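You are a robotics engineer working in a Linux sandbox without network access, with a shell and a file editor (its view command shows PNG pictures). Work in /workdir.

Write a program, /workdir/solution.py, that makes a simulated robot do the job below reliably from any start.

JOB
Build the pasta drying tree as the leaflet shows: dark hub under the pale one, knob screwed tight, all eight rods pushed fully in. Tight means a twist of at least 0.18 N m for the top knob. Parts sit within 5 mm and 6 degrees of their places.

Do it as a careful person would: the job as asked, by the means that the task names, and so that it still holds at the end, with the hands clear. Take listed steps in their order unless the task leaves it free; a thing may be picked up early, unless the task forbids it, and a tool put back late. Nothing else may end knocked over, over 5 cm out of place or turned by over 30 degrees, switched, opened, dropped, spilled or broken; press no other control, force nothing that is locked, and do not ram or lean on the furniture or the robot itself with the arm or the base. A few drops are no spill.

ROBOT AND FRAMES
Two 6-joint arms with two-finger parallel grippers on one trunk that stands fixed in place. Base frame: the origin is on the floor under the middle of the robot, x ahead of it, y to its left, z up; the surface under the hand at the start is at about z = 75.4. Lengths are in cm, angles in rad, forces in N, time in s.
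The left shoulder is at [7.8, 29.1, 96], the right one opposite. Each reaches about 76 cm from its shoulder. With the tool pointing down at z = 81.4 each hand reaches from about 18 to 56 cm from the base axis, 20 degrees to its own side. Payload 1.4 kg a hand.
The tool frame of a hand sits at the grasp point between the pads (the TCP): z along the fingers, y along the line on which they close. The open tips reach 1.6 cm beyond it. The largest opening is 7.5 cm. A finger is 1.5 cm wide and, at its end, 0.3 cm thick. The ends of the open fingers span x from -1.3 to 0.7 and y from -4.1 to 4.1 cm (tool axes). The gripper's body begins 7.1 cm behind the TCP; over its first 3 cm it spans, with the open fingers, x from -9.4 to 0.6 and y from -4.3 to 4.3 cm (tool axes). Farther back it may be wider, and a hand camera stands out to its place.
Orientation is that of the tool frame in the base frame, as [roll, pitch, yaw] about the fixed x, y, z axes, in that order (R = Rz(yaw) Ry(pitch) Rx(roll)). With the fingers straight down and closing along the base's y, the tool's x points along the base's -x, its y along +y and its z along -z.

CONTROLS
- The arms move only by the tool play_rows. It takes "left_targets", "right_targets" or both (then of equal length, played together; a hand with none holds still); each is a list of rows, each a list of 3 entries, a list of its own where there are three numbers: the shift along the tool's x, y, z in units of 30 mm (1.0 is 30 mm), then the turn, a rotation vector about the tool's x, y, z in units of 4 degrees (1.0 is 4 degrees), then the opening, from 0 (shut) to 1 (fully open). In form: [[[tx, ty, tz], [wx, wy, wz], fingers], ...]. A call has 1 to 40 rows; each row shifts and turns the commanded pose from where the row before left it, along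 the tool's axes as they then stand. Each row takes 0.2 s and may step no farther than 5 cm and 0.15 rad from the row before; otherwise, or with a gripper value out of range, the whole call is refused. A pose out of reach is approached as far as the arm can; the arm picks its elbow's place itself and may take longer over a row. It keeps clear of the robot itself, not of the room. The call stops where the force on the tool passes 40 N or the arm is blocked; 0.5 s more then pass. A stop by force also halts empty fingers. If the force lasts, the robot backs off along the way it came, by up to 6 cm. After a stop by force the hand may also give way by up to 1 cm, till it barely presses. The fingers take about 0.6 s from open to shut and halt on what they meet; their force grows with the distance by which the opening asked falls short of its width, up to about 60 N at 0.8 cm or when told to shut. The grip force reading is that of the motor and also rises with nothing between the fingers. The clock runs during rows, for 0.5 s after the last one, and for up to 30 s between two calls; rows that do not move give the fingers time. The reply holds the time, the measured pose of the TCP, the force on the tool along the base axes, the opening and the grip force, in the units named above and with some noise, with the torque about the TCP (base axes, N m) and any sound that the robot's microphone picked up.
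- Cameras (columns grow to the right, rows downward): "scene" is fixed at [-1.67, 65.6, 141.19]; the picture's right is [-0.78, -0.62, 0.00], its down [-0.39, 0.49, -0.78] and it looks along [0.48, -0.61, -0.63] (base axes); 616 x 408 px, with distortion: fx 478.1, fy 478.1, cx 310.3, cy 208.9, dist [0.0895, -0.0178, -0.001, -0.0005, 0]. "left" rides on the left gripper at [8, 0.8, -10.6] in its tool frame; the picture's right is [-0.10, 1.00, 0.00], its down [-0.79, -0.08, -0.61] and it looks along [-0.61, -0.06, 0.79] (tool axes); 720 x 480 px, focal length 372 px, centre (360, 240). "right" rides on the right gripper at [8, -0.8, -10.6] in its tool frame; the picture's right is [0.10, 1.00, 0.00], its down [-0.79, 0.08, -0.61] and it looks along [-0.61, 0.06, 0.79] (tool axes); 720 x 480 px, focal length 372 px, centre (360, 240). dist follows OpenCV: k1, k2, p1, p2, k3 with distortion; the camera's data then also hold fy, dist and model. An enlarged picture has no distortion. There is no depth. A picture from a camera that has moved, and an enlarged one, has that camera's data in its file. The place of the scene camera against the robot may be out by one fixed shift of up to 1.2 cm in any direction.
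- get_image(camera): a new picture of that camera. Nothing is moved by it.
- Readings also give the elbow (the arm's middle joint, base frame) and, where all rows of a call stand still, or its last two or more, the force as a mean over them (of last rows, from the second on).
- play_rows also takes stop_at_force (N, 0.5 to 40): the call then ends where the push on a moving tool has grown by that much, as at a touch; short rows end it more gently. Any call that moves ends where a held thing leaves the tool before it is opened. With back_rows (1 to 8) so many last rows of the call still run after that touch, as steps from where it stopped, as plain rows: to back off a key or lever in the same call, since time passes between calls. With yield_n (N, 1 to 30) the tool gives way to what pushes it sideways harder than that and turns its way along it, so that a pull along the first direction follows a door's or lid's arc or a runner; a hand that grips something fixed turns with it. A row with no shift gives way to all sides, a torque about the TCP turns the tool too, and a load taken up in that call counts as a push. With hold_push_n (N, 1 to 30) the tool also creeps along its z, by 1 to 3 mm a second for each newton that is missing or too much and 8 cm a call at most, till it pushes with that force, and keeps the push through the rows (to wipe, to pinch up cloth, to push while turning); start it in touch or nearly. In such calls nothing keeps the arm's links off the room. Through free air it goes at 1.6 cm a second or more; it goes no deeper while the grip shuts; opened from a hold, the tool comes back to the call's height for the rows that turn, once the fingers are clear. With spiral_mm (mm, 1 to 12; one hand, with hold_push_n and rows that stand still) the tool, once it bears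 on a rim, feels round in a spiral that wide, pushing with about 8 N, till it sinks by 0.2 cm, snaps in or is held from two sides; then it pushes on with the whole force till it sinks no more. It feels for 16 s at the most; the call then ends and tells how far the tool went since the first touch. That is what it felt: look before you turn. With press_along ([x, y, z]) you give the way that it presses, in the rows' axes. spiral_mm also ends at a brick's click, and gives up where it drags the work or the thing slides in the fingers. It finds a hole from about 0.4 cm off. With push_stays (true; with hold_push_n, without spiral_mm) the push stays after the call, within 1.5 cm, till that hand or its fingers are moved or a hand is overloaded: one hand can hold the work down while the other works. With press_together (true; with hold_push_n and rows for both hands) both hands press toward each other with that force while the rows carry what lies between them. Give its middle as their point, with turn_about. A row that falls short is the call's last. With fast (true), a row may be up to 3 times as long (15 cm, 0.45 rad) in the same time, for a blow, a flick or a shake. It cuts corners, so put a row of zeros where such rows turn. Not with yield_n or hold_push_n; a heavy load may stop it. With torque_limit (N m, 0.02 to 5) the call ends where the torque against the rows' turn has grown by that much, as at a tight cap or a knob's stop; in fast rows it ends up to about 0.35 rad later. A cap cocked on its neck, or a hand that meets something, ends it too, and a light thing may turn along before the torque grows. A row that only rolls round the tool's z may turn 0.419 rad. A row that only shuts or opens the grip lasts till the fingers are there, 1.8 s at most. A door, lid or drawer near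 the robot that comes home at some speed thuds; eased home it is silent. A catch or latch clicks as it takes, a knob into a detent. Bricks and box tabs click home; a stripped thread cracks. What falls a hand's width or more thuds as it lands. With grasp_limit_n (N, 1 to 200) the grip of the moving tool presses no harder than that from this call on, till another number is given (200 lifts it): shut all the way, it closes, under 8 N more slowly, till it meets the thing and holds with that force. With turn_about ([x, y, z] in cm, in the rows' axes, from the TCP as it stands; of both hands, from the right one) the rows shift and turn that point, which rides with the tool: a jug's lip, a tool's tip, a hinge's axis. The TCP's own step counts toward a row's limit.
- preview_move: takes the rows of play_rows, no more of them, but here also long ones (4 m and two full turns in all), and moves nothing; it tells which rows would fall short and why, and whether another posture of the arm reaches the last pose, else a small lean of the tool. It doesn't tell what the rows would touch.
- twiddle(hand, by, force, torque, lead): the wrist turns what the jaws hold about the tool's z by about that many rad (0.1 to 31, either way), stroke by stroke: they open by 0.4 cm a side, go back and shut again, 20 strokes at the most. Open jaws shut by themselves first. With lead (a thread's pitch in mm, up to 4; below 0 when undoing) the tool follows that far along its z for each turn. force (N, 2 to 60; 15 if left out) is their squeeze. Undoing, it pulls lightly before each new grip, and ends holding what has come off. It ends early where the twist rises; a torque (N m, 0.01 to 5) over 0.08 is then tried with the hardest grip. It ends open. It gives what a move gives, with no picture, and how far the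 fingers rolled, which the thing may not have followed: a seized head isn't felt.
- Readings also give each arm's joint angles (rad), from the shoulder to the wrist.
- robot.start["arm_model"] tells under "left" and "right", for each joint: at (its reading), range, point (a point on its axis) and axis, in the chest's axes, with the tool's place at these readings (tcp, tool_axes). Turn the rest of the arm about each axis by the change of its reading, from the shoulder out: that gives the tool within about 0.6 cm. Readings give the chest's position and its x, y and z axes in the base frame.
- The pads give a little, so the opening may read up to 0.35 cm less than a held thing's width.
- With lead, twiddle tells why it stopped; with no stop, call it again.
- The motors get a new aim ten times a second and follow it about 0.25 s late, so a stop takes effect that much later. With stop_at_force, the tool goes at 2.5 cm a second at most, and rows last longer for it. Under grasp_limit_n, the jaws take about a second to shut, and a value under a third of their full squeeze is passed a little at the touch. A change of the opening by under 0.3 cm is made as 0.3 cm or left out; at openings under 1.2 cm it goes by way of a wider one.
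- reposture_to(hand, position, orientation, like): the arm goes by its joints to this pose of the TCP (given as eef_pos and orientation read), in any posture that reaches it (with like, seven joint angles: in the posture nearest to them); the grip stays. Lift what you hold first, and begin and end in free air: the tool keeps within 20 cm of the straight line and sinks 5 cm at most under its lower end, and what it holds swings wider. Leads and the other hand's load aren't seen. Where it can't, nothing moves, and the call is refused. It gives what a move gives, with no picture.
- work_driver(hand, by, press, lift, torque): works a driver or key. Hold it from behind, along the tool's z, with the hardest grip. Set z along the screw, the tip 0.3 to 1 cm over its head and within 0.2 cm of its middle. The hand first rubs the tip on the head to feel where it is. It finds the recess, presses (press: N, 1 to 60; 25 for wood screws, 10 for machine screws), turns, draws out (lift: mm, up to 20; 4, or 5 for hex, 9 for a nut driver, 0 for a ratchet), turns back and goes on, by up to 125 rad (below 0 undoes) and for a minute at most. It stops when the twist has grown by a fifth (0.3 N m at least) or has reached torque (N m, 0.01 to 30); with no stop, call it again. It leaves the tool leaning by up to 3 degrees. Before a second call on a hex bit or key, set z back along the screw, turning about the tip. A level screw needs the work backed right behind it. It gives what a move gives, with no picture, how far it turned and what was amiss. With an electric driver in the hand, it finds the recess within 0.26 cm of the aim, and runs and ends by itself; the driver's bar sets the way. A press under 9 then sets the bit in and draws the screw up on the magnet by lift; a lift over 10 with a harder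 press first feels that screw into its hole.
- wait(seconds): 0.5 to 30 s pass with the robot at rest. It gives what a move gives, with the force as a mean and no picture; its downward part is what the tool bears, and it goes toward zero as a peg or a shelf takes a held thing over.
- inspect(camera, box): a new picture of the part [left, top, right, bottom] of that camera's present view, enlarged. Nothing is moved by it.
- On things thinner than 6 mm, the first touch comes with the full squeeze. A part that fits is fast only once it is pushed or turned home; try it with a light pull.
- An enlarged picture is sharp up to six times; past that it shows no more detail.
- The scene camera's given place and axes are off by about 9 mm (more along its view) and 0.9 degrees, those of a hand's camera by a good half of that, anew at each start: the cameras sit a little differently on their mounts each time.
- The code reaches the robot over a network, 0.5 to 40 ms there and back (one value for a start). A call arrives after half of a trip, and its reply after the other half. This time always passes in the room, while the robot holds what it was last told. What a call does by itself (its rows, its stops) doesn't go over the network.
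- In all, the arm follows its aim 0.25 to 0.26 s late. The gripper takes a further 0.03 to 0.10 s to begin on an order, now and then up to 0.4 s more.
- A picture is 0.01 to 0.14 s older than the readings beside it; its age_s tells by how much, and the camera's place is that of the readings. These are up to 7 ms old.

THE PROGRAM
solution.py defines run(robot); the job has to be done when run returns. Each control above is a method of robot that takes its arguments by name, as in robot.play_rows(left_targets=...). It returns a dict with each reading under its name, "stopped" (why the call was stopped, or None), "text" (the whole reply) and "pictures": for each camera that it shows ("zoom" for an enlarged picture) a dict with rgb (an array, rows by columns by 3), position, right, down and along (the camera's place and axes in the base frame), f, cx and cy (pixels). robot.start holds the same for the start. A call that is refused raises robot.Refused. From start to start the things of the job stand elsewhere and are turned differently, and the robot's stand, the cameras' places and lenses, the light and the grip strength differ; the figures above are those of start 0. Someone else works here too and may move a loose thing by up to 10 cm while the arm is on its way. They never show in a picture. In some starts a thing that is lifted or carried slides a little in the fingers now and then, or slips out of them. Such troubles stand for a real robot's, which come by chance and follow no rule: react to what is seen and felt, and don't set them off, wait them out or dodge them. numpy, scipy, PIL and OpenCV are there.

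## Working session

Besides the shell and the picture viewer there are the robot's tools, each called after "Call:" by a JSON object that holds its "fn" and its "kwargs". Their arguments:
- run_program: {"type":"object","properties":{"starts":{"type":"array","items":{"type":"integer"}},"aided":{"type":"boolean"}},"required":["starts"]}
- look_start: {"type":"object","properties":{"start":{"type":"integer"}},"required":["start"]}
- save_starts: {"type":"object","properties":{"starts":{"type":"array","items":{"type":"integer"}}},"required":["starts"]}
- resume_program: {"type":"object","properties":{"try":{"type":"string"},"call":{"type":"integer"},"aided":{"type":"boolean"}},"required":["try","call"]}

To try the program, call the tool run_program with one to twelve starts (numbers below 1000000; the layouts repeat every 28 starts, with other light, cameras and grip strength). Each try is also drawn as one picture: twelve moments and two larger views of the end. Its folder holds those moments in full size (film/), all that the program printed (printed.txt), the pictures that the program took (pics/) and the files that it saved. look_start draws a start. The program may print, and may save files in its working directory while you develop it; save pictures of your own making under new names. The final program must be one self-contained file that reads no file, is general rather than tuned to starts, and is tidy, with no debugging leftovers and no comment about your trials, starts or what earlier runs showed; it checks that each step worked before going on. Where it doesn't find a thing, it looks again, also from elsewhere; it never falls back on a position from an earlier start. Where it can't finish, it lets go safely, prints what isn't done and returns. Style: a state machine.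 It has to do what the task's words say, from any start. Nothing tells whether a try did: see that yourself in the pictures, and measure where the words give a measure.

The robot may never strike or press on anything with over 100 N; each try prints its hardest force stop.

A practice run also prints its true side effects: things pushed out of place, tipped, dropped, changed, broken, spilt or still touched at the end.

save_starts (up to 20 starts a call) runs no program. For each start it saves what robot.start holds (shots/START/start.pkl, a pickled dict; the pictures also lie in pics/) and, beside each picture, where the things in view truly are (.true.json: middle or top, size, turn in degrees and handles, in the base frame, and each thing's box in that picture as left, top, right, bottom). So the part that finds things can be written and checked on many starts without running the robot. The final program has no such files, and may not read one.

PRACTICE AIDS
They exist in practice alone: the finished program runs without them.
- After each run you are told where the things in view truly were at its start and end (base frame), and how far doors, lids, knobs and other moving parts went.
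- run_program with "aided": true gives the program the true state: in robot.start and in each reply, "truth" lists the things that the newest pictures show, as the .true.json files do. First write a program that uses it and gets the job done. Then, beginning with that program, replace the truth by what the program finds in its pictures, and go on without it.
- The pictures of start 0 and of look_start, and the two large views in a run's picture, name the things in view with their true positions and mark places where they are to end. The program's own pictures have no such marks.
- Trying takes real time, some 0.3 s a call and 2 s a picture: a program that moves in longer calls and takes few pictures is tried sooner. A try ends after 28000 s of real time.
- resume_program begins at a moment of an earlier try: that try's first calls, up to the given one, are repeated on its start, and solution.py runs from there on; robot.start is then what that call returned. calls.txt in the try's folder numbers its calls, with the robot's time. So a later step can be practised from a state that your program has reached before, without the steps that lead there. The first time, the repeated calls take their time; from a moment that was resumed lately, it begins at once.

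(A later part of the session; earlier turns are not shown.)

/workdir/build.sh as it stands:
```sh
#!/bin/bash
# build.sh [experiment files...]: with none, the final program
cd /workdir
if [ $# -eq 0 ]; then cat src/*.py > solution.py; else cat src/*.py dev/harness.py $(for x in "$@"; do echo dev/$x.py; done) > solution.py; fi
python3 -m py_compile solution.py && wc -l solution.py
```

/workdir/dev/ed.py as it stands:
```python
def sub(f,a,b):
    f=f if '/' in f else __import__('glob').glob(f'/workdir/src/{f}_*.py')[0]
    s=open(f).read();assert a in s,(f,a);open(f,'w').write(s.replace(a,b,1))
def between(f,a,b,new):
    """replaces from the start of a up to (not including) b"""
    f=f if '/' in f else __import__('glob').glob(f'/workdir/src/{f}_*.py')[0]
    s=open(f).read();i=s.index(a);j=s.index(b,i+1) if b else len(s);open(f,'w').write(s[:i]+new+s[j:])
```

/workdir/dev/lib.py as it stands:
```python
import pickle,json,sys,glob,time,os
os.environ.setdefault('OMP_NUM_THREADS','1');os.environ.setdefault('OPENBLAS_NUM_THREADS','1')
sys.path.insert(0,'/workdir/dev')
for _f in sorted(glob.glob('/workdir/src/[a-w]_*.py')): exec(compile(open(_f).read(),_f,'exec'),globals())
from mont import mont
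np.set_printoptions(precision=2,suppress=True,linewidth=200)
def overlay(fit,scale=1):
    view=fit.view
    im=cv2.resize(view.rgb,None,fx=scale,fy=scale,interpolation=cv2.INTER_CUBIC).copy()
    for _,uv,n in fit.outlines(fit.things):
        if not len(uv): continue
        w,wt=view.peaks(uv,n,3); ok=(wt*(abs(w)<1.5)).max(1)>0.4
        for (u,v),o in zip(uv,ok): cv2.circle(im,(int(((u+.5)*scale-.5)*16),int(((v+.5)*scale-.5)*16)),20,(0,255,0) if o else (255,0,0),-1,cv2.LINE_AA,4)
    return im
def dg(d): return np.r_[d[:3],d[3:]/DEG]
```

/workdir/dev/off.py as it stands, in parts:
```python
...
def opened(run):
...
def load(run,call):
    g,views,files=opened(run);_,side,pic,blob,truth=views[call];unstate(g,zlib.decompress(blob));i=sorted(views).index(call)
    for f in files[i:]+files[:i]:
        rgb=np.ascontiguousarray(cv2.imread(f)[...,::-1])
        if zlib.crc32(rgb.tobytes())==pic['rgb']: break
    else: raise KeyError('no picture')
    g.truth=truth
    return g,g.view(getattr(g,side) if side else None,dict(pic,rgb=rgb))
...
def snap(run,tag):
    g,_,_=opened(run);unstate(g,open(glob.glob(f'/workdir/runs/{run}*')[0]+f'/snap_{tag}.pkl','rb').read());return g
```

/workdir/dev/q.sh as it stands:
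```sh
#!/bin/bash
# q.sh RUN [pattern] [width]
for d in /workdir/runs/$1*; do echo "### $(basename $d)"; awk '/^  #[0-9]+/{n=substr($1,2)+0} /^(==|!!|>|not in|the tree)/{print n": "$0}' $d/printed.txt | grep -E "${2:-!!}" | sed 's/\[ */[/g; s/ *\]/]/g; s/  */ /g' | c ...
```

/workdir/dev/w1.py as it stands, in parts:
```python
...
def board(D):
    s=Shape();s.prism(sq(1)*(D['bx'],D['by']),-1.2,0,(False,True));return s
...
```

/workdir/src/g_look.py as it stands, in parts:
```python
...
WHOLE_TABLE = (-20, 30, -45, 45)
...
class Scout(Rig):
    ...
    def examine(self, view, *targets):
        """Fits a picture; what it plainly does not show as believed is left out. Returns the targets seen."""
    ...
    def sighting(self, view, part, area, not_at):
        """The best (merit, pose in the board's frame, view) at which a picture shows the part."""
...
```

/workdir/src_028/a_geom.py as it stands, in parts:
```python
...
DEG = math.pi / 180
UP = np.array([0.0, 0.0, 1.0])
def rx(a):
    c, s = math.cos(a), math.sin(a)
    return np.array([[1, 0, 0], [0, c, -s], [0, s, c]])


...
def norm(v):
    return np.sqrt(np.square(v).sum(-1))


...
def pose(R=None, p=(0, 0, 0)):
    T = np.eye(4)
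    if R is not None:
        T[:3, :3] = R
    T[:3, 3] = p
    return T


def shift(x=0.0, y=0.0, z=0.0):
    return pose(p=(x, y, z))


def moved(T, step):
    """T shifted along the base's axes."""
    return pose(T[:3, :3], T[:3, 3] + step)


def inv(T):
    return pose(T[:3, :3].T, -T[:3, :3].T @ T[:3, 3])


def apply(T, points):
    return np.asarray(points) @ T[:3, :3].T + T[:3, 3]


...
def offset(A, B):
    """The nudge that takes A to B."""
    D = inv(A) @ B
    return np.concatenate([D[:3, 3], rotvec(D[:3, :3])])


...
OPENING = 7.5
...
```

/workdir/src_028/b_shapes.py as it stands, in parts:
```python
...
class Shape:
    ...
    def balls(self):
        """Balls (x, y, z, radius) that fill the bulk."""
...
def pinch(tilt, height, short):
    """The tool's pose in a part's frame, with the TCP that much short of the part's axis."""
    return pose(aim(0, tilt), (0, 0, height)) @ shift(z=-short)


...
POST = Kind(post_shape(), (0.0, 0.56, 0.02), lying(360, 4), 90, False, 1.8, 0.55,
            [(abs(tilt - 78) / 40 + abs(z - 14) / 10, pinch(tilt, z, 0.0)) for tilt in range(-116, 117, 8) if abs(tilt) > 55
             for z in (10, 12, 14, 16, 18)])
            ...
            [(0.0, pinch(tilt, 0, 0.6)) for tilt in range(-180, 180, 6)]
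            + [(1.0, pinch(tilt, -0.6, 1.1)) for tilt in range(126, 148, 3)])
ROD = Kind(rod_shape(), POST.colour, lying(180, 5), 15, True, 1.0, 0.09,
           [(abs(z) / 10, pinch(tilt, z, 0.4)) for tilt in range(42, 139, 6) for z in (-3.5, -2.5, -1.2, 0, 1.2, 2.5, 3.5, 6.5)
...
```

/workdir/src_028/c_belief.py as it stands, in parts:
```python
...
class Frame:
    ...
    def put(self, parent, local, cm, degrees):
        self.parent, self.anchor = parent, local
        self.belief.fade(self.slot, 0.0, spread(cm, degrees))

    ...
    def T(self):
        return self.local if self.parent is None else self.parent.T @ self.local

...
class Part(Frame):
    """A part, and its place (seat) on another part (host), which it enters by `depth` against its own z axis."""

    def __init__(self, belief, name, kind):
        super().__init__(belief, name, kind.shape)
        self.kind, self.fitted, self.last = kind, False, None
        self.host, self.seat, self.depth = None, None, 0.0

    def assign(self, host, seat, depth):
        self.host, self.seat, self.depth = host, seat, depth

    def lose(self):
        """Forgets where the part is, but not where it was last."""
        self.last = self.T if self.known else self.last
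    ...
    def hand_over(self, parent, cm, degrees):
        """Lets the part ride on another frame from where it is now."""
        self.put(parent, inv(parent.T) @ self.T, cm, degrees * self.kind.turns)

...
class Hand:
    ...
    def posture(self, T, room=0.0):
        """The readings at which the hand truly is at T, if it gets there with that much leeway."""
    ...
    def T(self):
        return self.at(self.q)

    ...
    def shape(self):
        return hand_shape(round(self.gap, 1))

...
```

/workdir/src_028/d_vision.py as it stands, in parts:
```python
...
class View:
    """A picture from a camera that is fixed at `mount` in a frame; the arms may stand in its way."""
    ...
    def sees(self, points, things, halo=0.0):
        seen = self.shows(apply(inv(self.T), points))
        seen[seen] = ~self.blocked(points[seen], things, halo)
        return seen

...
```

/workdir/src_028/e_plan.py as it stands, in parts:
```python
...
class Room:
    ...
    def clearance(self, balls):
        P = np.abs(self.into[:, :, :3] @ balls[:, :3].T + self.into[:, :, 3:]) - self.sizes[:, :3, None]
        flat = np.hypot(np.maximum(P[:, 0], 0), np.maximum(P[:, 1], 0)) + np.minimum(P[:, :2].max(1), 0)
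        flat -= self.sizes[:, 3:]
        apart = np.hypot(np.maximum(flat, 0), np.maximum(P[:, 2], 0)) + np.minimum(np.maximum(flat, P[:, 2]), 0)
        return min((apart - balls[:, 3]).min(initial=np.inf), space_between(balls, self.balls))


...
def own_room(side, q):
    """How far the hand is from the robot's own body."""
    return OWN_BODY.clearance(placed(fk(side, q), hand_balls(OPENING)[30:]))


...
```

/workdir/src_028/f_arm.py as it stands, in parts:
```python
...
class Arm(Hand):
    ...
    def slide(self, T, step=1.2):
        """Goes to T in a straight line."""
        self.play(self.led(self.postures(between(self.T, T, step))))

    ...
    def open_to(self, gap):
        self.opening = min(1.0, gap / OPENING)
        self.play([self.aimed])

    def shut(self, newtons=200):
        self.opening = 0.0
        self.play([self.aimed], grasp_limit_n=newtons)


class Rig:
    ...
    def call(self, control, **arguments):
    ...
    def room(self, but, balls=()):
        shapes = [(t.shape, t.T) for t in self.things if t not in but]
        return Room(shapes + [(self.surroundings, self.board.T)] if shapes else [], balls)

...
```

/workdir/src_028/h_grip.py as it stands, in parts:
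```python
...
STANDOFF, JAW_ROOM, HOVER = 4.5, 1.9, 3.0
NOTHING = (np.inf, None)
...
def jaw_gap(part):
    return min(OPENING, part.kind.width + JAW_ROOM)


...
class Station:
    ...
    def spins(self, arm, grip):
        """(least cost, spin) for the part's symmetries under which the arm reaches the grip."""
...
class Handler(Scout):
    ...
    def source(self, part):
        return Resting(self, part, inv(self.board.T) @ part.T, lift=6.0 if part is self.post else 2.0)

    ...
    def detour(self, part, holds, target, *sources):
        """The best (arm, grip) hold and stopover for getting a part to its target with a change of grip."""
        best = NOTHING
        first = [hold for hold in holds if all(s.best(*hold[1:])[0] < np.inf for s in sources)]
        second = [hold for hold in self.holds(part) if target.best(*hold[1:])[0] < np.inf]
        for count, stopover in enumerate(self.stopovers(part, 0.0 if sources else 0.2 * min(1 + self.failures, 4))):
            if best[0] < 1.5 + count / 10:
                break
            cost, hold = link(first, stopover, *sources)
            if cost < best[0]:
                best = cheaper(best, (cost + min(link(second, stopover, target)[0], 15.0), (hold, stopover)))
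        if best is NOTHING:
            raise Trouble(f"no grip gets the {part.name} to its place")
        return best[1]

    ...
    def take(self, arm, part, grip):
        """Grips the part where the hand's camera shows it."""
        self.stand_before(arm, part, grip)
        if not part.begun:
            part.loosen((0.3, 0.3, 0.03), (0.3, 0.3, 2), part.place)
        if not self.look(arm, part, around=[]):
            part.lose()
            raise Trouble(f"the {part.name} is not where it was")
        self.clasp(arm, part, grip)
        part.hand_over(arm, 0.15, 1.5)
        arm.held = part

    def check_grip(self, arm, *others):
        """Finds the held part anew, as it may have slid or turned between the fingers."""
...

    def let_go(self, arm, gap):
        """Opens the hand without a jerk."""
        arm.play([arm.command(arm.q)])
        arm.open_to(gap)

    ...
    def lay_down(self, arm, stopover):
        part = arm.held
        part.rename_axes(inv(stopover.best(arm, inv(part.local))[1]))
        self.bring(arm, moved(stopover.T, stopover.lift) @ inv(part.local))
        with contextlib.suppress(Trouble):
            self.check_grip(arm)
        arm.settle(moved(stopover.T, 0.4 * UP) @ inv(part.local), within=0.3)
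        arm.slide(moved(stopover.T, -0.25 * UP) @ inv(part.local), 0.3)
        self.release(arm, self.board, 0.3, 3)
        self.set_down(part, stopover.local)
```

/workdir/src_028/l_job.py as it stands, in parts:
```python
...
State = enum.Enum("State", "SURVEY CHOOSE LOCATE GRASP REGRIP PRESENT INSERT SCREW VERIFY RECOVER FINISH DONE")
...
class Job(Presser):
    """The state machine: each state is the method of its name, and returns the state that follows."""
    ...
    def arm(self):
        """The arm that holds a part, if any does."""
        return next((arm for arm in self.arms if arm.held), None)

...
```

```bash
cd /workdir/dev; cat > t51.py <<'E'
# t51.py RUN part first last : sightings (whole table, and near the truth) in each logged view
from off import *
run,name,a,b=sys.argv[1],sys.argv[2],int(sys.argv[3]),int(sys.argv[4])
g,views,_=opened(run);last=None
for c in sorted(views):
    last=next((t for t in views[c][4] or [] if name in t['name']),last)
    if not a<=c<=b or last is None: continue
    g,v=load(run,c);p=[p for p in g.parts if p.name==name][0];true=np.array(last['centre'])
    if not g.board.known or not v.sees(true[None]+(0,0,2),[t for t in g.things if t is not p]).all(): continue
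    p.anchor=None;g.examine(v);x,y,_=apply(inv(g.board.T),true);s=f'{c} {views[c][1]} f{v.f:.0f} d{norm(true-v.T[:3,3]):.0f}'
    for area in (WHOLE_TABLE,(x-3,x+3,y-3,y+3)):
        p.anchor=None;m,L,_=g.sighting(v,p,area,())
        s+=f' | {m:.2f}'+(f' err{apply(g.board.T@L,p.kind.middle)-true} tilt{math.acos(min(1,abs(L[2,2])))/DEG:.0f}' if L is not None else '')
    print(s,flush=True)
print(last['centre'],last['tilt'])
E
(timeout 500 python3 t51.py 028_start143 "pale hub" 203 270 > /tmp/s1.txt 2>&1 & (for r in 026_start108 027_start129; do timeout 250 python3 t51.py $r knob 5 45; done) > /tmp/s2.txt 2>&1; wait); cat /tmp/s1.txt /tmp/s2.txt | sed 's/\[ */[/g; s/  */ /g' | cut -c1-150
```

```text
209 left f919 d53 | 0.75 err[0.35 -0.99 -0.11] tilt36 | 0.78 err[0.24 -0.9 -0.02] tilt36
216 left f372 d53 | 0.58 err[1.36 -1.92 -0.91] tilt35 | 0.63 err[0.94 -1.55 -0.59] tilt35
218 None f549 d180 | 0.56 err[20.4 -54.4 -1.07] tilt90 | 0.00
223 right f372 d34 | 0.57 err[0.25 -0.5 -0.13] tilt35 | 0.53 err[0.44 -0.09 -0.53] tilt35
225 left f372 d21 | 0.75 err[-0.02 -0.64 0.15] tilt36 | 0.72 err[-0.01 -0.64 0.13] tilt36
226 left f694 d21 | 0.42 err[-0.16 -0.83 -0.07] tilt86 | 0.80 err[-0.02 -0.63 0.13] tilt36
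228 right f372 d42 | 0.58 err[-1.19 -2.55 1.75] tilt35 | 0.61 err[-1.61 -2.13 1.77] tilt35
230 left f372 d29 | 0.62 err[0.09 -0.81 -0.06] tilt36 | 0.63 err[0.07 -0.78 -0.02] tilt36
231 left f962 d29 | 0.81 err[0.02 -0.72 0.07] tilt36 | 0.81 err[0.01 -0.72 0.08] tilt36
233 right f372 d27 | 0.51 err[-1.2 -3.26 1.54] tilt11 | 0.54 err[-1.12 -3.13 1.37] tilt10
236 right f372 d24 | 0.64 err[-0.1 -0.64 0.21] tilt36 | 0.43 err[-0.93 -1.36 -0.38] tilt86
237 right f721 d24 | 0.75 err[-0.09 -0.65 0.23] tilt36 | 0.44 err[0.43 -0.22 0.12] tilt90
239 right f372 d32 | 0.43 err[-1.76 0.93 -1.41] tilt10 | 0.45 err[-2.06 -2.47 1.29] tilt9
243 right f372 d48 | 0.52 err[0.23 0.14 -1.3 ] tilt4 | 0.59 err[0.11 0.45 -1.37] tilt4
245 left f372 d29 | 0.67 err[0.09 -0.65 -0.05] tilt35 | 0.38 err[-2.88 -0.37 0.01] tilt86
246 left f1021 d29 | 0.82 err[-0.03 -0.61 0.15] tilt36 | 0.30 err[-2.94 0.16 -0.02] tilt89
248 left f372 d29 | 0.70 err[0.02 -0.71 -0.01] tilt36 | 0.71 err[-0. -0.68 0.04] tilt36
252 left f372 d45 | 0.53 err[0.74 -1.53 -0.54] tilt35 | 0.64 err[0.37 -1.1 -0.21] tilt35
270 left f910 d53 | 0.74 err[0.34 -1. -0.12] tilt36 | 0.78 err[0.23 -0.9 -0.03] tilt36
[49.1, 2.4, 79.4] 36
15 right f372 d21 | 0.74 err[0.39 0.06 -0.28] tilt30 | 0.74 err[0.37 0.06 -0.25] tilt30
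16 right f804 d21 | 0.75 err[0.23 0.13 -0.65] tilt30 | 0.75 err[0.23 0.14 -0.64] tilt30
18 right f372 d21 | 0.74 err[0.35 0.1 -0.23] tilt30 | 0.74 err[0.33 0.1 -0.21] tilt30
19 None f549 d120 | 0.39 err[-1.05 0.15 -0.71] tilt87 | 0.45 err[-0.05 0.54 -0.2 ] tilt29
21 right f372 d28 | 0.71 err[0.02 0.09 -0.04] tilt30 | 0.71 err[0.04 0.09 -0.08] tilt30
[44.7, -36.5, 77.6] 30
15 right f372 d21 | 0.73 err[-0.94 -0.33 -0.2 ] tilt25 | 0.72 err[-0.97 -0.32 -0.16] tilt25
16 right f786 d21 | 0.82 err[-0.92 -0.31 -0.15] tilt25 | 0.82 err[-0.95 -0.3 -0.09] tilt25
31 left f695 d67 | 0.61 err[-1.64 -3.18 -0.5 ] tilt0 | 0.60 err[-1.58 -2.99 -0.49] tilt0
37 left f816 d72 | 0.63 err[-1.13 -2.61 -0.54] tilt0 | 0.63 err[-1.14 -2.66 -0.54] tilt0
[43.0, 3.0, 106.5] 0
```

```bash
cd /workdir/dev; python3 - <<'E'
from ed import *
sub('b','''            + [(1.0, pinch(tilt, -0.6, 1.1)) for tilt in range(126, 148, 3)])''','''            + [(1.0, pinch(tilt, -0.6, 1.1)) for tilt in range(126, 148, 3)]
            + [(2.5, pose(rx(side * DEG)) @ pinch(0, 0, 0.6)) for side in (-90, 90)])''')
E
cd ..; for r in 135 138 139; do dev/q.sh 028_start$r '!!|== (GRASP|REGRIP)|RECOVER' 190 | grep -A4 -m1 -B3 "no grip" | cut -c1-190; done
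```

```text
57: !! TROUBLE PRESENT something is in the right hand's way
57: == RECOVER post call 57 t126 wall 333 T:post[47.8,0.8,94.9]y-92t5 pale[57.0,35.5,78.0]y-90t0 knob[52.8,-24.5,78.2]y140t0 base[48.0,3.0,78.9]y-90t0
62: == REGRIP post call 62 t133 wall 349
62: !! TROUBLE REGRIP no grip gets the post to its place
62: == RECOVER post call 62 t133 wall 349 T:post[47.8,0.9,94.8]y-92t5 pale[57.0,35.5,78.0]y-90t0 knob[52.8,-24.5,78.2]y140t0 base[48.0,3.0,78.9]y-90t0
97: == GRASP dark hub call 97 t194 wall 475
109: !! DROPPED dark hub 0.8 from [53.37 9.08 109.37] [([52.8, 8.2, 80.6], -89.0, 0)]
111: !! TROUBLE PRESENT a move was cut short: dropped
166: !! TROUBLE PRESENT a move was cut short: dropped
166: == RECOVER knob call 166 t327 wall 637 T:post[38.0,3.0,92.0]y-90t0 dark[38.0,3.0,100.7]y-90t0 pale[38.0,3.0,103.5]y-136t0 knob[28.6,-20.5,78.2]y147t165 base[38.0,3.0,78.9]y-90t0
181: == GRASP knob call 181 t347 wall 673
181: !! TROUBLE GRASP no grip gets the knob to its place
181: == RECOVER knob call 181 t347 wall 674 T:post[38.0,3.0,92.0]y-90t0 pale[38.0,3.0,103.5]y-136t0 knob[28.6,-20.5,78.2]y147t165 base[38.0,3.0,78.9]y-90t0
190: == GRASP knob call 190 t360 wall 692
190: !! TROUBLE GRASP no grip gets the knob to its place
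190: == RECOVER knob call 190 t360 wall 694 T:post[38.0,3.0,92.0]y-90t0 pale[38.0,3.0,103.5]y-136t0 knob[28.6,-20.5,78.2]y147t165 base[38.0,3.0,78.9]y-90t0
151: !! TROUBLE PRESENT a move was cut short: dropped
151: == RECOVER pale hub call 151 t288 wall 613 T:post[53.0,8.0,92.0]y-91t0 dark[53.0,8.0,100.7]y-91t0 pale[61.5,17.5,78.0]y-114t0 knob[70.4,-12.6,77.0]y-86t88 base[53.0,8.0,78.9]y-90t0
162: == GRASP pale hub call 162 t305 wall 644
162: !! TROUBLE GRASP no grip gets the pale hub to its place
162: == RECOVER pale hub call 162 t305 wall 645 T:post[53.0,8.0,92.0]y-91t0 dark[53.0,8.0,100.7]y-91t0 pale[61.5,17.5,78.0]y-114t0 knob[70.4,-12.6,77.0]y-86t88 base[53.0,8.0,78.9]y-90t0
171: == GRASP pale hub call 171 t319 wall 663
171: !! TROUBLE GRASP no grip gets the pale hub to its place
171: == RECOVER pale hub call 171 t319 wall 663 T:post[53.0,8.0,92.0]y-91t0 dark[53.0,8.0,100.7]y-91t0 pale[61.5,17.5,78.0]y-114t0 knob[70.4,-12.6,77.0]y-86t88 base[53.0,8.0,78.9]y-90t0
```

```bash
cd /workdir/dev; cat > t52.py <<'E'
from off import *
for run,tag in (('028_start138',190),('028_start139',171),('028_start135',195)):
    g=snap(run,tag);p=g.part;print(run,p.name,p.T[:3,3].round(1),p.T[:3,2].round(2),'failures',g.failures);src=g.source(p)
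    for a in g.arms:
        best=[]
        for c,grip in p.kind.grips:
            for _,spin in src.spins(a,grip):
                tool=src.T@spin@grip;poses=[tool,moved(tool,src.lift),tool@shift(z=-STANDOFF)];qs=[a.posture(T,.04) for T in poses]
                if any(q is None for q in qs): continue
                cl=[[src.room.clearance(a.balls(q,gap)) for q in qs] for gap in (jaw_gap(p),p.kind.width+.9)]
                B=a.balls(qs[0],jaw_gap(p));w=np.argmin([src.room.clearance(B[i:i+1]) for i in range(len(B))])
                best.append((min(cl[0]),min(cl[1]),min(own_room(a.side,q) for q in qs),c,tool[:3,2].round(2),w,len(B)))
        for b in sorted(best,key=lambda b:-min(max(b[:2]),b[2]))[:3]: print('  ',a.side,*[np.round(x,2) for x in b])
        print('  ',a.side,len(best),'reachable')
E
python3 t52.py
```

```text
028_start138 knob [ 28.1 -21.   78.2] [ 0.19  0.   -0.98] failures 3
   left -0.28 0.12 2.63 0.0 [ 0.14 -0.67 -0.73] 15 92
   left -0.25 0.11 2.51 0.0 [ 0.17 -0.4  -0.9 ] 15 92
   left -0.28 0.11 2.58 0.0 [ 0.15 -0.59 -0.8 ] 15 92
   left 159 reachable
   right -0.28 0.12 3.07 0.0 [ 0.14  0.67 -0.73] 14 92
   right -0.28 0.11 2.93 0.0 [ 0.16  0.59 -0.79] 14 92
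   right -0.29 0.1 2.8 0.0 [ 0.17  0.5  -0.85] 14 92
   right 453 reachable
028_start139 pale hub [61.5 17.9 77.6] [ 0.01 -0.    1.  ] failures 4
   left -0.22 0.03 29.76 0.0 [ 0.32 -0.14 -0.94] 15 92
   left -0.22 0.01 29.13 0.0 [ 0.36 -0.16 -0.92] 23 92
   left -0.26 -0.02 28.54 0.0 [ 0.41 -0.18 -0.9 ] 23 92
   left 21 reachable
   right -5.34 -5.34 32.56 0.0 [ 0.4   0.9  -0.16] 77 92
   right -6.03 -6.03 32.4 0.0 [ 0.4   0.91 -0.11] 77 92
   right -6.7 -6.7 32.26 0.0 [ 0.41  0.91 -0.06] 77 92
   right 4 reachable
028_start135 pale hub [57.9 14.2 79. ] [ 0.64  0.77 -0.  ] failures 2
   left -0.07 -0.07 28.99 0.0 [ 0.06  0.08 -0.99] 89 92
   left -1.01 -1.01 28.6 0.0 [ 0.09  0.12 -0.99] 89 92
   left -1.81 -1.81 29.71 0.0 [ 0.25  0.31 -0.92] 76 92
   left 47 reachable
   right -2.35 -2.35 14.22 0.0 [ 0.96  0.29 -0.01] 77 92
   right -2.35 -2.35 14.1 0.0 [ 0.97  0.24 -0.01] 77 92
   right -2.35 -2.35 14.05 0.0 [ 0.98  0.19 -0.01] 77 92
   right 77 reachable
```

```bash
cd /workdir/dev; python3 - <<'E'
from ed import *
sub('h','''    return min(OPENING, part.kind.width + JAW_ROOM)''','''    return min(OPENING, part.kind.width + JAW_ROOM / (1 + min(part.hemmed, 2)))''')
sub('h','''        if best is NOTHING:
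            raise''','''        if best is NOTHING:
            part.hemmed += bool(sources)
            raise''')
sub('h','''        part.hand_over(arm, 0.15, 1.5)
        arm.held = part
''','''        part.hand_over(arm, 0.15, 1.5)
        arm.held, part.hemmed = part, 0
''')
sub('c','''        self.kind, self.fitted, self.last = kind, False, None
''','''        self.kind, self.fitted, self.last, self.hemmed = kind, False, None, 0
''')
sub('c','''    """A part, and its place (seat) on another part (host), which it enters by `depth` against its own z axis."""
''','''    """A part, and its place (seat) on another part (host), which it enters by `depth` against its own z axis.

    `hemmed` counts how often the fingers had no room to take it; they then open less wide.
    """
''')
sub('h','''    def let_go(self''','''    def check_hang(self, arm):
        """Sees from afar whether the held post has slid far down, which its own hand cannot see, and raises it by as much."""
        post, slips = arm.held, np.arange(0, -10, -0.25)
        view = self.view(None, around=apply(post.T, np.vstack([post.shape.corners, slips[-1] * UP])))
        before, others = post.local, [t for t in self.things if t is not post]
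        self.examine(view, post)
        backing = np.array([view.backing(post.shape, post.T @ shift(z=slip), others) for slip in slips])
        if backing.max() > max(backing[0], 0) + 20:
            post.put(arm, post.local @ shift(z=slips[backing.argmax()]), (0.1, 0.1, 0.5), 1)
        slid = -offset(before, post.local)[2]
        if slid > 1.0:
            arm.slide(moved(arm.T, slid * UP), 0.8)

    def let_go(self''')
sub('l','''        self.check_grip(arm)
        target = self.target(part)
''','''        self.check_grip(arm)
        if part is self.post:
            self.check_hang(arm)
        target = self.target(part)
''')
E
cat > t53.py <<'E'
# backing of the held post against slip in logged scene views
from off import *
for run,c in (('028_start131',67),('028_start141',44)):
    g,v=load(run,c);p=g.post;print(run,p.T[:3,3],[t['centre'] for t in g.truth if 'post' in t['name']])
E
python3 t53.py; cd ..; python3 - <<'E'
s=open('/workdir/dev/xd.py').read()
print(len(s))
open('/workdir/dev/xp.py','w').write('''# lets the post slide down in the fingers after its lift (odd starts by picture sum), logs the backing; stops after the post
_hang=Job.check_hang;SLID=[]
def hang(g,arm):
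    r=np.random.default_rng(int(g.robot.start['pictures']['scene']['rgb'].sum()))
    if not SLID and r.random()<0.6:
        arm.open_to(2.6);g.call('wait',seconds=0.6);arm.shut();up=r.choice([0,0,1.5,3.0])
        if up: arm.slide(moved(arm.T,up*UP),.8)
        print('!! SLID, then up',up);g.check_grip(arm)
    SLID.append(1);z=arm.T[2,3];b=View.backing;log=[]
    View.backing=lambda *a:(log.append(b(*a)),log[-1])[1]
    _hang(g,arm);View.backing=b;g.call('wait',seconds=.5)
    print('!! HANG raised %.1f believed %.1f'%(arm.T[2,3]-z,apply(g.post.T,POST.middle)[2]),[t['centre'][2] for t in g.robot.all if 'post' in t['name']],np.round(log[-40::3]).astype(int))
Job.check_hang=hang
_choose=Job.choose
Job.choose=lambda s:State.FINISH if s.post.fitted else _choose(s)
PATIENCE=30
''')
E
./build.sh xj xp
```

```text
028_start131 [43.44 -7.17 81.3 ] [[43.8, -7.2, 90.9]]
028_start141 [48.2  -3.12 82.23] [[49.2, -2.7, 90.9]]
1249
2526 solution.py
```

Call:
{"fn": "run_program", "kwargs": {"starts": [131,141,135,137,139,143,130,108,116,120], "aided": true}}

```text
start 131: the program ran to its end; ended at 187 s after 79 calls; force stops 0; side effects: none; picture: runs/029_start131/film.png
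truly, at the start (base frame, cm): square post middle [52.0, -34.0, 90.8], turned -90.0 degrees; dark hub middle [52.0, 21.0, 78.0], turned -90.0 degrees; drying rod middle [36.0, 19.5, 78.1], turned 0.0 degrees; drying rod middle [36.0, 23.7, 78.1], turned 0.0 degrees; drying rod middle [36.0, 27.9, 78.1], turned 0.0 degrees; drying rod middle [36.0, 32.1, 78.1], turned 0.0 degrees; pale hub middle [52.0, 30.5, 78.0], turned -90.0 degrees; drying rod middle [36.0, -23.5, 78.1], turned 0.0 degrees; drying rod middle [36.0, -27.7, 78.1], turned 0.0 degrees; drying rod middle [36.0, -31.9, 78.1], turned 0.0 degrees; drying rod middle [36.0, -36.1, 78.1], turned 0.0 degrees; top knob middle [56.0, -27.3, 78.2], turned 47.0 degrees; marble base middle [43.0, -2.0, 78.9], turned -90.0 degrees; blue work board middle [42.0, -2.0, 77.5], turned -90.0 degrees
truly, at the end (base frame, cm): square post middle [43.0, -2.0, 92.0], turned -90.0 degrees; dark hub middle [52.0, 21.0, 78.0], turned -90.0 degrees; drying rod middle [36.0, 19.5, 78.1], turned 0.0 degrees; drying rod middle [36.0, 23.7, 78.1], turned 0.0 degrees; drying rod middle [36.0, 27.9, 78.1], turned 0.0 degrees; drying rod middle [36.0, 32.1, 78.1], turned 0.0 degrees; pale hub middle [52.0, 30.5, 78.0], turned -90.0 degrees; drying rod middle [36.0, -23.5, 78.1], turned 0.0 degrees; drying rod middle [36.0, -27.7, 78.1], turned 0.0 degrees; drying rod middle [36.0, -31.9, 78.1], turned 0.0 degrees; drying rod middle [36.0, -36.1, 78.1], turned 0.0 degrees; top knob middle [56.0, -27.3, 78.2], turned 47.0 degrees; marble base middle [43.0, -2.0, 78.9], turned -90.0 degrees; blue work board middle [42.0, -2.0, 77.5], turned -90.0 degrees
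n9 p[ 27.49 -30.81 101.82] F[0.1 1.3 1.6] M[-0.03  0.07 -0.08] g3.72 0   
......................................................................................................................................................................................................................................................................................................................................................................................................................................................................................................................................................................................................................................................................................................................................................................................................................................................................................................................................................................................................................................................................................................................................................................................................................................................................................................................................................................................................................................................................................................................................................................................................................................................................................................................................................................................................................................................................................................................................................................................................................................................................................................................................................................................................................................................................................................................................................................................................................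..........................................................................
wall 468 cpu 89 calls 79

start 141: the program ran to its end; ended at 146 s after 61 calls; force stops 0; side effects: none; picture: runs/029_start141/film.png
truly, at the start (base frame, cm): square post middle [57.0, -29.0, 90.8], turned -90.0 degrees; dark hub middle [57.0, 26.0, 78.0], turned -90.0 degrees; drying rod middle [41.0, 24.5, 78.1], turned 0.0 degrees; drying rod middle [41.0, 28.7, 78.1], turned 0.0 degrees; drying rod middle [41.0, 32.9, 78.1], turned 0.0 degrees; drying rod middle [41.0, 37.1, 78.1], turned 0.0 degrees; pale hub middle [57.0, 35.5, 78.0], turned -90.0 degrees; drying rod middle [41.0, -18.5, 78.1], turned 0.0 degrees; drying rod middle [41.0, -22.7, 78.1], turned 0.0 degrees; drying rod middle [41.0, -26.9, 78.1], turned 0.0 degrees; drying rod middle [41.0, -31.1, 78.1], turned 0.0 degrees; top knob middle [56.1, -23.6, 78.2], turned -109.0 degrees; marble base middle [48.0, 3.0, 78.9], turned -90.0 degrees; blue work board middle [47.0, 3.0, 77.5], turned -90.0 degrees
truly, at the end (base frame, cm): square post middle [48.0, 3.0, 92.0], turned -90.0 degrees; dark hub middle [57.0, 26.0, 78.0], turned -90.0 degrees; drying rod middle [41.0, 24.5, 78.1], turned 0.0 degrees; drying rod middle [41.0, 28.7, 78.1], turned 0.0 degrees; drying rod middle [41.0, 32.9, 78.1], turned 0.0 degrees; drying rod middle [41.0, 37.1, 78.1], turned 0.0 degrees; pale hub middle [57.0, 35.5, 78.0], turned -90.0 degrees; drying rod middle [41.0, -18.5, 78.1], turned 0.0 degrees; drying rod middle [41.0, -22.7, 78.1], turned 0.0 degrees; drying rod middle [41.0, -26.9, 78.1], turned 0.0 degrees; drying rod middle [41.0, -31.1, 78.1], turned 0.0 degrees; top knob middle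 [56.1, -23.6, 78.2], turned -109.0 degrees; marble base middle [48.0, 3.0, 78.9], turned -90.0 degrees; blue work board middle [47.0, 3.0, 77.5], turned -90.0 degrees
p[ 26.5  -31.16 100.66] F[-1.3  0.9 -2. ] M[-0.05  0.   -0.02] g3.72 0   
..............................................................................................................................................................................................................................................................................................................................................................................................................................................................................................................................................................................................................................................................................................................................................................................................................................................................................................................................................................................................................................................................................................................................................................................................................................................................................................................................................................................................................................................................................................................................................................................................................................................................................................................................................................................................................................................................................................................................................................................................................................................................................................................................................................................................................................................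..................................................................................................................................................................................................................................................
wall 352 cpu 58 calls 61

start 135: the program ran to its end; ended at 142 s after 59 calls; force stops 0; side effects: none; picture: runs/029_start135/film.png
truly, at the start (base frame, cm): square post middle [57.0, -29.0, 90.8], turned -90.0 degrees; dark hub middle [57.0, 26.0, 78.0], turned -90.0 degrees; drying rod middle [41.0, 24.5, 78.1], turned 0.0 degrees; drying rod middle [41.0, 28.7, 78.1], turned 0.0 degrees; drying rod middle [41.0, 32.9, 78.1], turned 0.0 degrees; drying rod middle [41.0, 37.1, 78.1], turned 0.0 degrees; pale hub middle [57.0, 35.5, 78.0], turned -90.0 degrees; drying rod middle [41.0, -18.5, 78.1], turned 0.0 degrees; drying rod middle [41.0, -22.7, 78.1], turned 0.0 degrees; drying rod middle [41.0, -26.9, 78.1], turned 0.0 degrees; drying rod middle [41.0, -31.1, 78.1], turned 0.0 degrees; top knob middle [52.8, -24.5, 78.2], turned 140.0 degrees; marble base middle [48.0, 3.0, 78.9], turned -90.0 degrees; blue work board middle [47.0, 3.0, 77.5], turned -90.0 degrees
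truly, at the end (base frame, cm): square post middle [48.0, 3.0, 92.0], turned -90.0 degrees; dark hub middle [57.0, 26.0, 78.0], turned -90.0 degrees; drying rod middle [41.0, 24.5, 78.1], turned 0.0 degrees; drying rod middle [41.0, 28.7, 78.1], turned 0.0 degrees; drying rod middle [41.0, 32.9, 78.1], turned 0.0 degrees; drying rod middle [41.0, 37.1, 78.1], turned 0.0 degrees; pale hub middle [57.0, 35.5, 78.0], turned -90.0 degrees; drying rod middle [41.0, -18.5, 78.1], turned 0.0 degrees; drying rod middle [41.0, -22.7, 78.1], turned 0.0 degrees; drying rod middle [41.0, -26.9, 78.1], turned 0.0 degrees; drying rod middle [41.0, -31.1, 78.1], turned 0.0 degrees; top knob middle [52.8, -24.5, 78.2], turned 140.0 degrees; marble base middle [48.0, 3.0, 78.9], turned -90.0 degrees; blue work board middle [47.0, 3.0, 77.5], turned -90.0 degrees
p[ 27.58 -30.4  101.28] F[-3.   3.1 -4.3] M[-0.03 -0.07 -0.05] g3.74 0   
........................................................................................................................................................................................................................................................................................................................................................................................................................................................................................................................................................................................................................................................................................................................................................................................................................................................................................................................................................................................................................................................................................................................................................................................................................................................................................................................................................................................................................................................................................................................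........................................................................................................................................................................................................................................................................................................................................................................................................................................................................................................................................................................................................................................................................................................................................................................................................................................................................................................................................................................
wall 344 cpu 62 calls 59

start 137: the program ran to its end; ended at 158 s after 68 calls; force stops 0; side effects: none; picture: runs/029_start137/film.png
truly, at the start (base frame, cm): square post middle [57.0, -29.0, 90.8], turned -90.0 degrees; dark hub middle [57.0, 26.0, 78.0], turned -90.0 degrees; drying rod middle [41.0, 24.5, 78.1], turned 0.0 degrees; drying rod middle [41.0, 28.7, 78.1], turned 0.0 degrees; drying rod middle [41.0, 32.9, 78.1], turned 0.0 degrees; drying rod middle [41.0, 37.1, 78.1], turned 0.0 degrees; pale hub middle [57.0, 35.5, 78.0], turned -90.0 degrees; drying rod middle [41.0, -18.5, 78.1], turned 0.0 degrees; drying rod middle [41.0, -22.7, 78.1], turned 0.0 degrees; drying rod middle [41.0, -26.9, 78.1], turned 0.0 degrees; drying rod middle [41.0, -31.1, 78.1], turned 0.0 degrees; top knob middle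 [49.5, -14.7, 78.2], turned -159.0 degrees; marble base middle [48.0, 3.0, 78.9], turned -90.0 degrees; blue work board middle [47.0, 3.0, 77.5], turned -90.0 degrees
truly, at the end (base frame, cm): square post middle [48.0, 3.0, 92.0], turned -90.0 degrees; dark hub middle [57.0, 26.0, 78.0], turned -90.0 degrees; drying rod middle [41.0, 24.5, 78.1], turned 0.0 degrees; drying rod middle [41.0, 28.7, 78.1], turned 0.0 degrees; drying rod middle [41.0, 32.9, 78.1], turned 0.0 degrees; drying rod middle [41.0, 37.1, 78.1], turned 0.0 degrees; pale hub middle [57.0, 35.5, 78.0], turned -90.0 degrees; drying rod middle [41.0, -18.5, 78.1], turned 0.0 degrees; drying rod middle [41.0, -22.7, 78.1], turned 0.0 degrees; drying rod middle [41.0, -26.9, 78.1], turned 0.0 degrees; drying rod middle [41.0, -31.1, 78.1], turned 0.0 degrees; top knob middle [49.5, -14.7, 78.2], turned -159.0 degrees; marble base middle [48.0, 3.0, 78.9], turned -90.0 degrees; blue work board middle [47.0, 3.0, 77.5], turned -90.0 degrees
n1 p[ 26.8  -31.12 100.99] F[ 2.2 -1.2  3. ] M[0.03 0.04 0.01] g3.72 0   
...............................................................................................................................................................................................................................................................................................................................................................................................................................................................................................................................................................................................................................................................................................................................................................................................................................................................................................................................................................................................................................................................................................................................................................................................................................................................................................................................................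.................................................................................................................................................................................................................................................................................................................................................................................................................................................................................................................................................................................................................................................................................................................................................................................................................................................................................................................................................................................................................................................................................................................................................
wall 390 cpu 66 calls 68

start 139: the program ran to its end; ended at 979 s after 285 calls; force stops 1, the hardest at 44 N; side effects: pasta post is still touched; picture: runs/029_start139/film.png
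truly, at the start (base frame, cm): square post middle [62.0, -24.0, 90.8], turned -90.0 degrees; dark hub middle [62.0, 31.0, 78.0], turned -90.0 degrees; drying rod middle [46.0, 29.5, 78.1], turned 0.0 degrees; drying rod middle [46.0, 33.7, 78.1], turned 0.0 degrees; drying rod middle [46.0, 37.9, 78.1], turned 0.0 degrees; drying rod middle [46.0, 42.1, 78.1], turned 0.0 degrees; pale hub middle [62.0, 40.5, 78.0], turned -90.0 degrees; drying rod middle [46.0, -13.5, 78.1], turned 0.0 degrees; drying rod middle [46.0, -17.7, 78.1], turned 0.0 degrees; drying rod middle [46.0, -21.9, 78.1], turned 0.0 degrees; drying rod middle [46.0, -26.1, 78.1], turned 0.0 degrees; top knob middle [70.4, -12.6, 77.0], turned -86.0 degrees
truly, at the end (base frame, cm): square post middle [45.8, 5.1, 90.9], turned -92.0 degrees; dark hub middle [46.4, 60.2, 78.0], turned -90.0 degrees; drying rod middle [30.5, 58.8, 78.1], turned 0.0 degrees; drying rod middle [30.5, 63.0, 78.1], turned 0.0 degrees; drying rod middle [30.4, 67.2, 78.1], turned 0.0 degrees; drying rod middle [30.4, 71.4, 78.1], turned 0.0 degrees; pale hub middle [46.4, 69.7, 78.0], turned -90.0 degrees; drying rod middle [30.2, 15.7, 78.1], turned 0.0 degrees; drying rod middle [30.2, 11.6, 78.1], turned 0.0 degrees; drying rod middle [30.2, 7.3, 78.1], turned 0.0 degrees; drying rod middle [30.2, 3.2, 78.1], turned 0.0 degrees; top knob middle [70.4, -12.6, 77.0], turned -86.0 degrees; marble base middle [37.4, 37.2, 78.9], turned -90.0 degrees; blue work board middle [36.4, 37.3, 77.5], turned -90.0 degrees; pasta tree leaflet middle [82.5, 8.0, 88.7], turned -90.0 degrees
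s are from after the stop); the commanded pose is now the measured one
.........................................................................................................................................................................................................................................................................................................................................................................................................................................................................................................................................................................................................................................................................................................................................................................................................................................................................................................................................................................................................................................................................................................................................................................................................................................................................................................................................................................................................................................................................................................................................................................................................................................................................................................................................................................................................................................................................................................................................................................................................................................................................................................................................................................................................................................................................................................................................................................................................................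.......................................................................
wall 3154 cpu 515 calls 285

start 143: the program ran to its end; ended at 127 s after 57 calls; force stops 0; side effects: none; picture: runs/029_start143/film.png
truly, at the start (base frame, cm): square post middle [52.0, -39.0, 90.8], turned -90.0 degrees; dark hub middle [52.0, 16.0, 78.0], turned -90.0 degrees; drying rod middle [36.0, 14.5, 78.1], turned 0.0 degrees; drying rod middle [36.0, 18.7, 78.1], turned 0.0 degrees; drying rod middle [36.0, 22.9, 78.1], turned 0.0 degrees; drying rod middle [36.0, 27.1, 78.1], turned 0.0 degrees; pale hub middle [52.0, 25.5, 78.0], turned -90.0 degrees; drying rod middle [36.0, -28.5, 78.1], turned 0.0 degrees; drying rod middle [36.0, -32.7, 78.1], turned 0.0 degrees; drying rod middle [36.0, -36.9, 78.1], turned 0.0 degrees; drying rod middle [36.0, -41.1, 78.1], turned 0.0 degrees; top knob middle [56.4, -27.3, 78.2], turned 175.0 degrees; marble base middle [43.0, -7.0, 78.9], turned -90.0 degrees; blue work board middle [42.0, -7.0, 77.5], turned -90.0 degrees
truly, at the end (base frame, cm): square post middle [43.0, -7.0, 92.0], turned -90.0 degrees; dark hub middle [52.0, 16.0, 78.0], turned -90.0 degrees; drying rod middle [36.0, 14.5, 78.1], turned 0.0 degrees; drying rod middle [36.0, 18.7, 78.1], turned 0.0 degrees; drying rod middle [36.0, 22.9, 78.1], turned 0.0 degrees; drying rod middle [36.0, 27.1, 78.1], turned 0.0 degrees; pale hub middle [52.0, 25.5, 78.0], turned -90.0 degrees; drying rod middle [36.0, -28.5, 78.1], turned 0.0 degrees; drying rod middle [36.0, -32.7, 78.1], turned 0.0 degrees; drying rod middle [36.0, -36.9, 78.1], turned 0.0 degrees; drying rod middle [36.0, -41.1, 78.1], turned 0.0 degrees; top knob middle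 [56.4, -27.3, 78.2], turned 175.0 degrees; marble base middle [43.0, -7.0, 78.9], turned -90.0 degrees; blue work board middle [42.0, -7.0, 77.5], turned -90.0 degrees
p[ 26.57 -31.84 101.11] F[-0.1  1.7  1.3] M[-0.01  0.04 -0.06] g3.72 0   
.............................................................................................................................................................................................................................................................................................................................................................................................................................................................................................................................................................................................................................................................................................................................................................................................................................................................................................................................................................................................................................................................................................................................................................................................................................................................................................................................................................................................................................................................................................................................................................................................................................................................................................................................................................................................................................................................................................................................................................................................................................................................................................................................................................................................................................................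...................................................................................................................................................................................................................................................
wall 336 cpu 57 calls 57

start 130: the program ran to its end; ended at 232 s after 116 calls; force stops 0; side effects: none; picture: runs/029_start130/film.png
truly, at the start (base frame, cm): square post middle [52.0, -29.0, 90.8], turned -90.0 degrees; dark hub middle [52.0, 26.0, 78.0], turned -90.0 degrees; drying rod middle [36.0, 24.5, 78.1], turned 0.0 degrees; drying rod middle [36.0, 28.7, 78.1], turned 0.0 degrees; drying rod middle [36.0, 32.9, 78.1], turned 0.0 degrees; drying rod middle [36.0, 37.1, 78.1], turned 0.0 degrees; pale hub middle [52.0, 35.5, 78.0], turned -90.0 degrees; drying rod middle [36.0, -18.5, 78.1], turned 0.0 degrees; drying rod middle [36.0, -22.7, 78.1], turned 0.0 degrees; drying rod middle [36.0, -26.9, 78.1], turned 0.0 degrees; drying rod middle [36.0, -31.1, 78.1], turned 0.0 degrees; top knob middle [49.4, -22.2, 78.2], turned -14.0 degrees; marble base middle [43.0, 3.0, 78.9], turned -90.0 degrees; blue work board middle [42.0, 3.0, 77.5], turned -90.0 degrees
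truly, at the end (base frame, cm): square post middle [43.0, 3.0, 92.0], turned -90.0 degrees; dark hub middle [52.0, 26.0, 78.0], turned -90.0 degrees; drying rod middle [36.0, 24.5, 78.1], turned 0.0 degrees; drying rod middle [36.0, 28.7, 78.1], turned 0.0 degrees; drying rod middle [36.0, 32.9, 78.1], turned 0.0 degrees; drying rod middle [36.0, 37.1, 78.1], turned 0.0 degrees; pale hub middle [52.0, 35.5, 78.0], turned -90.0 degrees; drying rod middle [36.0, -18.5, 78.1], turned 0.0 degrees; drying rod middle [36.0, -22.7, 78.1], turned 0.0 degrees; drying rod middle [36.0, -26.9, 78.1], turned 0.0 degrees; drying rod middle [36.0, -31.1, 78.1], turned 0.0 degrees; top knob middle [54.3, -15.4, 78.2], turned -13.0 degrees; marble base middle [43.0, 3.0, 78.9], turned -90.0 degrees; blue work board middle [42.0, 3.0, 77.5], turned -90.0 degrees
[ 26.57 -30.65 101.41] F[-0.9  0.9 -0.9] M[-0.03 -0.01 -0.02] g3.72 0   
.........................................................................................................................................................................................................................................................................................................................................................................................................................................................................................................................................................................................................................................................................................................................................................................................................................................................................................................................................................................................................................................................................................................................................................................................................................................................................................................................................................................................................................................................................................................................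.......................................................................................................................................................................................................................................................................................................................................................................................................................................................................................................................................................................................................................................................................................................................................................................................................................................................................................................................................................................
wall 574 cpu 79 calls 116

start 108: the program ran to its end; ended at 165 s after 72 calls; force stops 0; side effects: none; picture: runs/029_start108/film.png
truly, at the start (base frame, cm): square post middle [67.0, -29.0, 90.8], turned -90.0 degrees; dark hub middle [67.0, 26.0, 78.0], turned -90.0 degrees; drying rod middle [51.0, 24.5, 78.1], turned 0.0 degrees; drying rod middle [51.0, 28.7, 78.1], turned 0.0 degrees; drying rod middle [51.0, 32.9, 78.1], turned 0.0 degrees; drying rod middle [51.0, 37.1, 78.1], turned 0.0 degrees; pale hub middle [67.0, 35.5, 78.0], turned -90.0 degrees; drying rod middle [51.0, -18.5, 78.1], turned 0.0 degrees; drying rod middle [51.0, -22.7, 78.1], turned 0.0 degrees; drying rod middle [51.0, -26.9, 78.1], turned 0.0 degrees; drying rod middle [51.0, -31.1, 78.1], turned 0.0 degrees; top knob middle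 [44.7, -36.5, 77.6], turned 131.0 degrees
truly, at the end (base frame, cm): square post middle [58.0, 3.0, 92.0], turned -90.0 degrees; dark hub middle [67.0, 26.0, 78.0], turned -90.0 degrees; drying rod middle [51.0, 24.5, 78.1], turned 0.0 degrees; drying rod middle [51.0, 28.7, 78.1], turned 0.0 degrees; drying rod middle [51.0, 32.9, 78.1], turned 0.0 degrees; drying rod middle [51.0, 37.1, 78.1], turned 0.0 degrees; pale hub middle [67.0, 35.5, 78.0], turned -90.0 degrees; drying rod middle [51.0, -18.5, 78.1], turned 0.0 degrees; drying rod middle [51.0, -22.7, 78.1], turned 0.0 degrees; drying rod middle [51.0, -26.9, 78.1], turned 0.0 degrees; drying rod middle [51.0, -31.1, 78.1], turned 0.0 degrees; top knob middle [44.7, -36.5, 77.6], turned 131.0 degrees
p[ 27.95 -31.24 100.74] F[-2.2  1.7 -4. ] M[-0.05 -0.07 -0.03] g3.72 0   
.........................................................................................................................................................................................................................................................................................................................................................................................................................................................................................................................................................................................................................................................................................................................................................................................................................................................................................................................................................................................................................................................................................................................................................................................................................................................................................................................................................................................................................................................................................................................................................................................................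.......................................................................................................................................................................................................................................................................................................................................................................................................................................................................................................................................................................................................................................................................................................................................................................................................................................................................................
wall 387 cpu 65 calls 72

start 116: the program ran to its end; ended at 135 s after 62 calls; force stops 0; side effects: none; picture: runs/029_start116/film.png
truly, at the start (base frame, cm): square post middle [47.0, -34.0, 90.8], turned -90.0 degrees; dark hub middle [47.0, 21.0, 78.0], turned -90.0 degrees; drying rod middle [31.0, 19.5, 78.1], turned 0.0 degrees; drying rod middle [31.0, 23.7, 78.1], turned 0.0 degrees; drying rod middle [31.0, 27.9, 78.1], turned 0.0 degrees; drying rod middle [31.0, 32.1, 78.1], turned 0.0 degrees; pale hub middle [47.0, 30.5, 78.0], turned -90.0 degrees; drying rod middle [31.0, -23.5, 78.1], turned 0.0 degrees; drying rod middle [31.0, -27.7, 78.1], turned 0.0 degrees; drying rod middle [31.0, -31.9, 78.1], turned 0.0 degrees; drying rod middle [31.0, -36.1, 78.1], turned 0.0 degrees; top knob middle [56.0, -25.3, 77.0], turned -91.0 degrees; marble base middle [38.0, -2.0, 78.9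], turned -90.0 degrees; blue work board middle [37.0, -2.0, 77.5], turned -90.0 degrees; pasta tree leaflet middle [67.5, -2.0, 88.7], turned -90.0 degrees
truly, at the end (base frame, cm): square post middle [38.0, -2.0, 92.0], turned -90.0 degrees; dark hub middle [47.0, 21.0, 78.0], turned -90.0 degrees; drying rod middle [31.0, 19.5, 78.1], turned 0.0 degrees; drying rod middle [31.0, 23.7, 78.1], turned 0.0 degrees; drying rod middle [31.0, 27.9, 78.1], turned 0.0 degrees; drying rod middle [31.0, 32.1, 78.1], turned 0.0 degrees; pale hub middle [47.0, 30.5, 78.0], turned -90.0 degrees; drying rod middle [31.0, -23.5, 78.1], turned 0.0 degrees; drying rod middle [31.0, -27.7, 78.1], turned 0.0 degrees; drying rod middle [31.0, -31.9, 78.1], turned 0.0 degrees; drying rod middle [31.0, -36.1, 78.1], turned 0.0 degrees; top knob middle [56.0, -25.6, 77.0], turned -90.0 degrees; marble base middle [38.0, -2.0, 78.9], turned -90.0 degrees; blue work board middle [37.0, -2.0, 77.5], turned -90.0 degrees
10 p[ 25.89 -30.96 100.63] F[0.6 1.1 2. ] M[ 0.03  0.02 -0.03] g3.71 0   
........................................................................................................................................................................................................................................................................................................................................................................................................................................................................................................................................................................................................................................................................................................................................................................................................................................................................................................................................................................................................................................................................................................................................................................................................................................................................................................................................................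........................................................................................................................................................................................................................................................................................................................................................................................................................................................................................................................................................................................................................................................................................................................................................................................................................................................................................................................................................................................................................................................................................................................................
wall 338 cpu 51 calls 62

start 120: the program ran to its end; ended at 1064 s after 319 calls; force stops 0; side effects: none; picture: runs/029_start120/film.png
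truly, at the start (base frame, cm): square post middle [47.0, -34.0, 90.8], turned -90.0 degrees; dark hub middle [47.0, 21.0, 78.0], turned -90.0 degrees; drying rod middle [31.0, 19.5, 78.1], turned 0.0 degrees; drying rod middle [31.0, 23.7, 78.1], turned 0.0 degrees; drying rod middle [31.0, 27.9, 78.1], turned 0.0 degrees; drying rod middle [31.0, 32.1, 78.1], turned 0.0 degrees; pale hub middle [47.0, 30.5, 78.0], turned -90.0 degrees; drying rod middle [31.0, -23.5, 78.1], turned 0.0 degrees; drying rod middle [31.0, -27.7, 78.1], turned 0.0 degrees; drying rod middle [31.0, -31.9, 78.1], turned 0.0 degrees; drying rod middle [31.0, -36.1, 78.1], turned 0.0 degrees; top knob middle [56.4, -28.6, 77.0], turned -89.0 degrees; marble base middle [38.0, -2.0, 78.9], turned -90.0 degrees; blue work board middle [37.0, -2.0, 77.5], turned -90.0 degrees
truly, at the end (base frame, cm): square post middle [36.1, -14.1, 77.9], turned -40.0 degrees; dark hub middle [43.5, 45.0, 78.0], turned -94.0 degrees; drying rod middle [27.4, 44.8, 78.1], turned -4.0 degrees; drying rod middle [27.7, 49.0, 78.1], turned -4.0 degrees; drying rod middle [28.0, 53.2, 78.1], turned -4.0 degrees; drying rod middle [28.4, 57.3, 78.1], turned -4.0 degrees; pale hub middle [44.2, 54.5, 78.0], turned -94.0 degrees; drying rod middle [24.1, 1.9, 78.1], turned -4.0 degrees; drying rod middle [23.8, -2.3, 78.1], turned -4.0 degrees; drying rod middle [23.5, -6.5, 78.1], turned -4.0 degrees; drying rod middle [22.8, -10.6, 78.1], turned -5.0 degrees; top knob middle [56.4, -28.6, 77.0], turned -89.0 degrees; marble base middle [32.7, 22.8, 78.9], turned -94.0 degrees; blue work board middle [31.7, 22.9, 77.5], turned -94.0 degrees
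27.45 -31.1  100.94] F[ 1.  -0.7  1.7] M[-0.04  0.01  0.06] g3.72 0   
.........................................................................................................................................................................................................................................................................................................................................................................................................................................................................................................................................................................................................................................................................................................................................................................................................................................................................................................................................................................................................................................................................................................................................................................................................................................................................................................................................................................................................................................................................................................................................................................................................................................................................................................................................................................................................................................................................................................................................................................................................................................................................................................................................................................................................................................................................................................................................................................................................................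.......................................................................
wall 2322 cpu 564 calls 319
```

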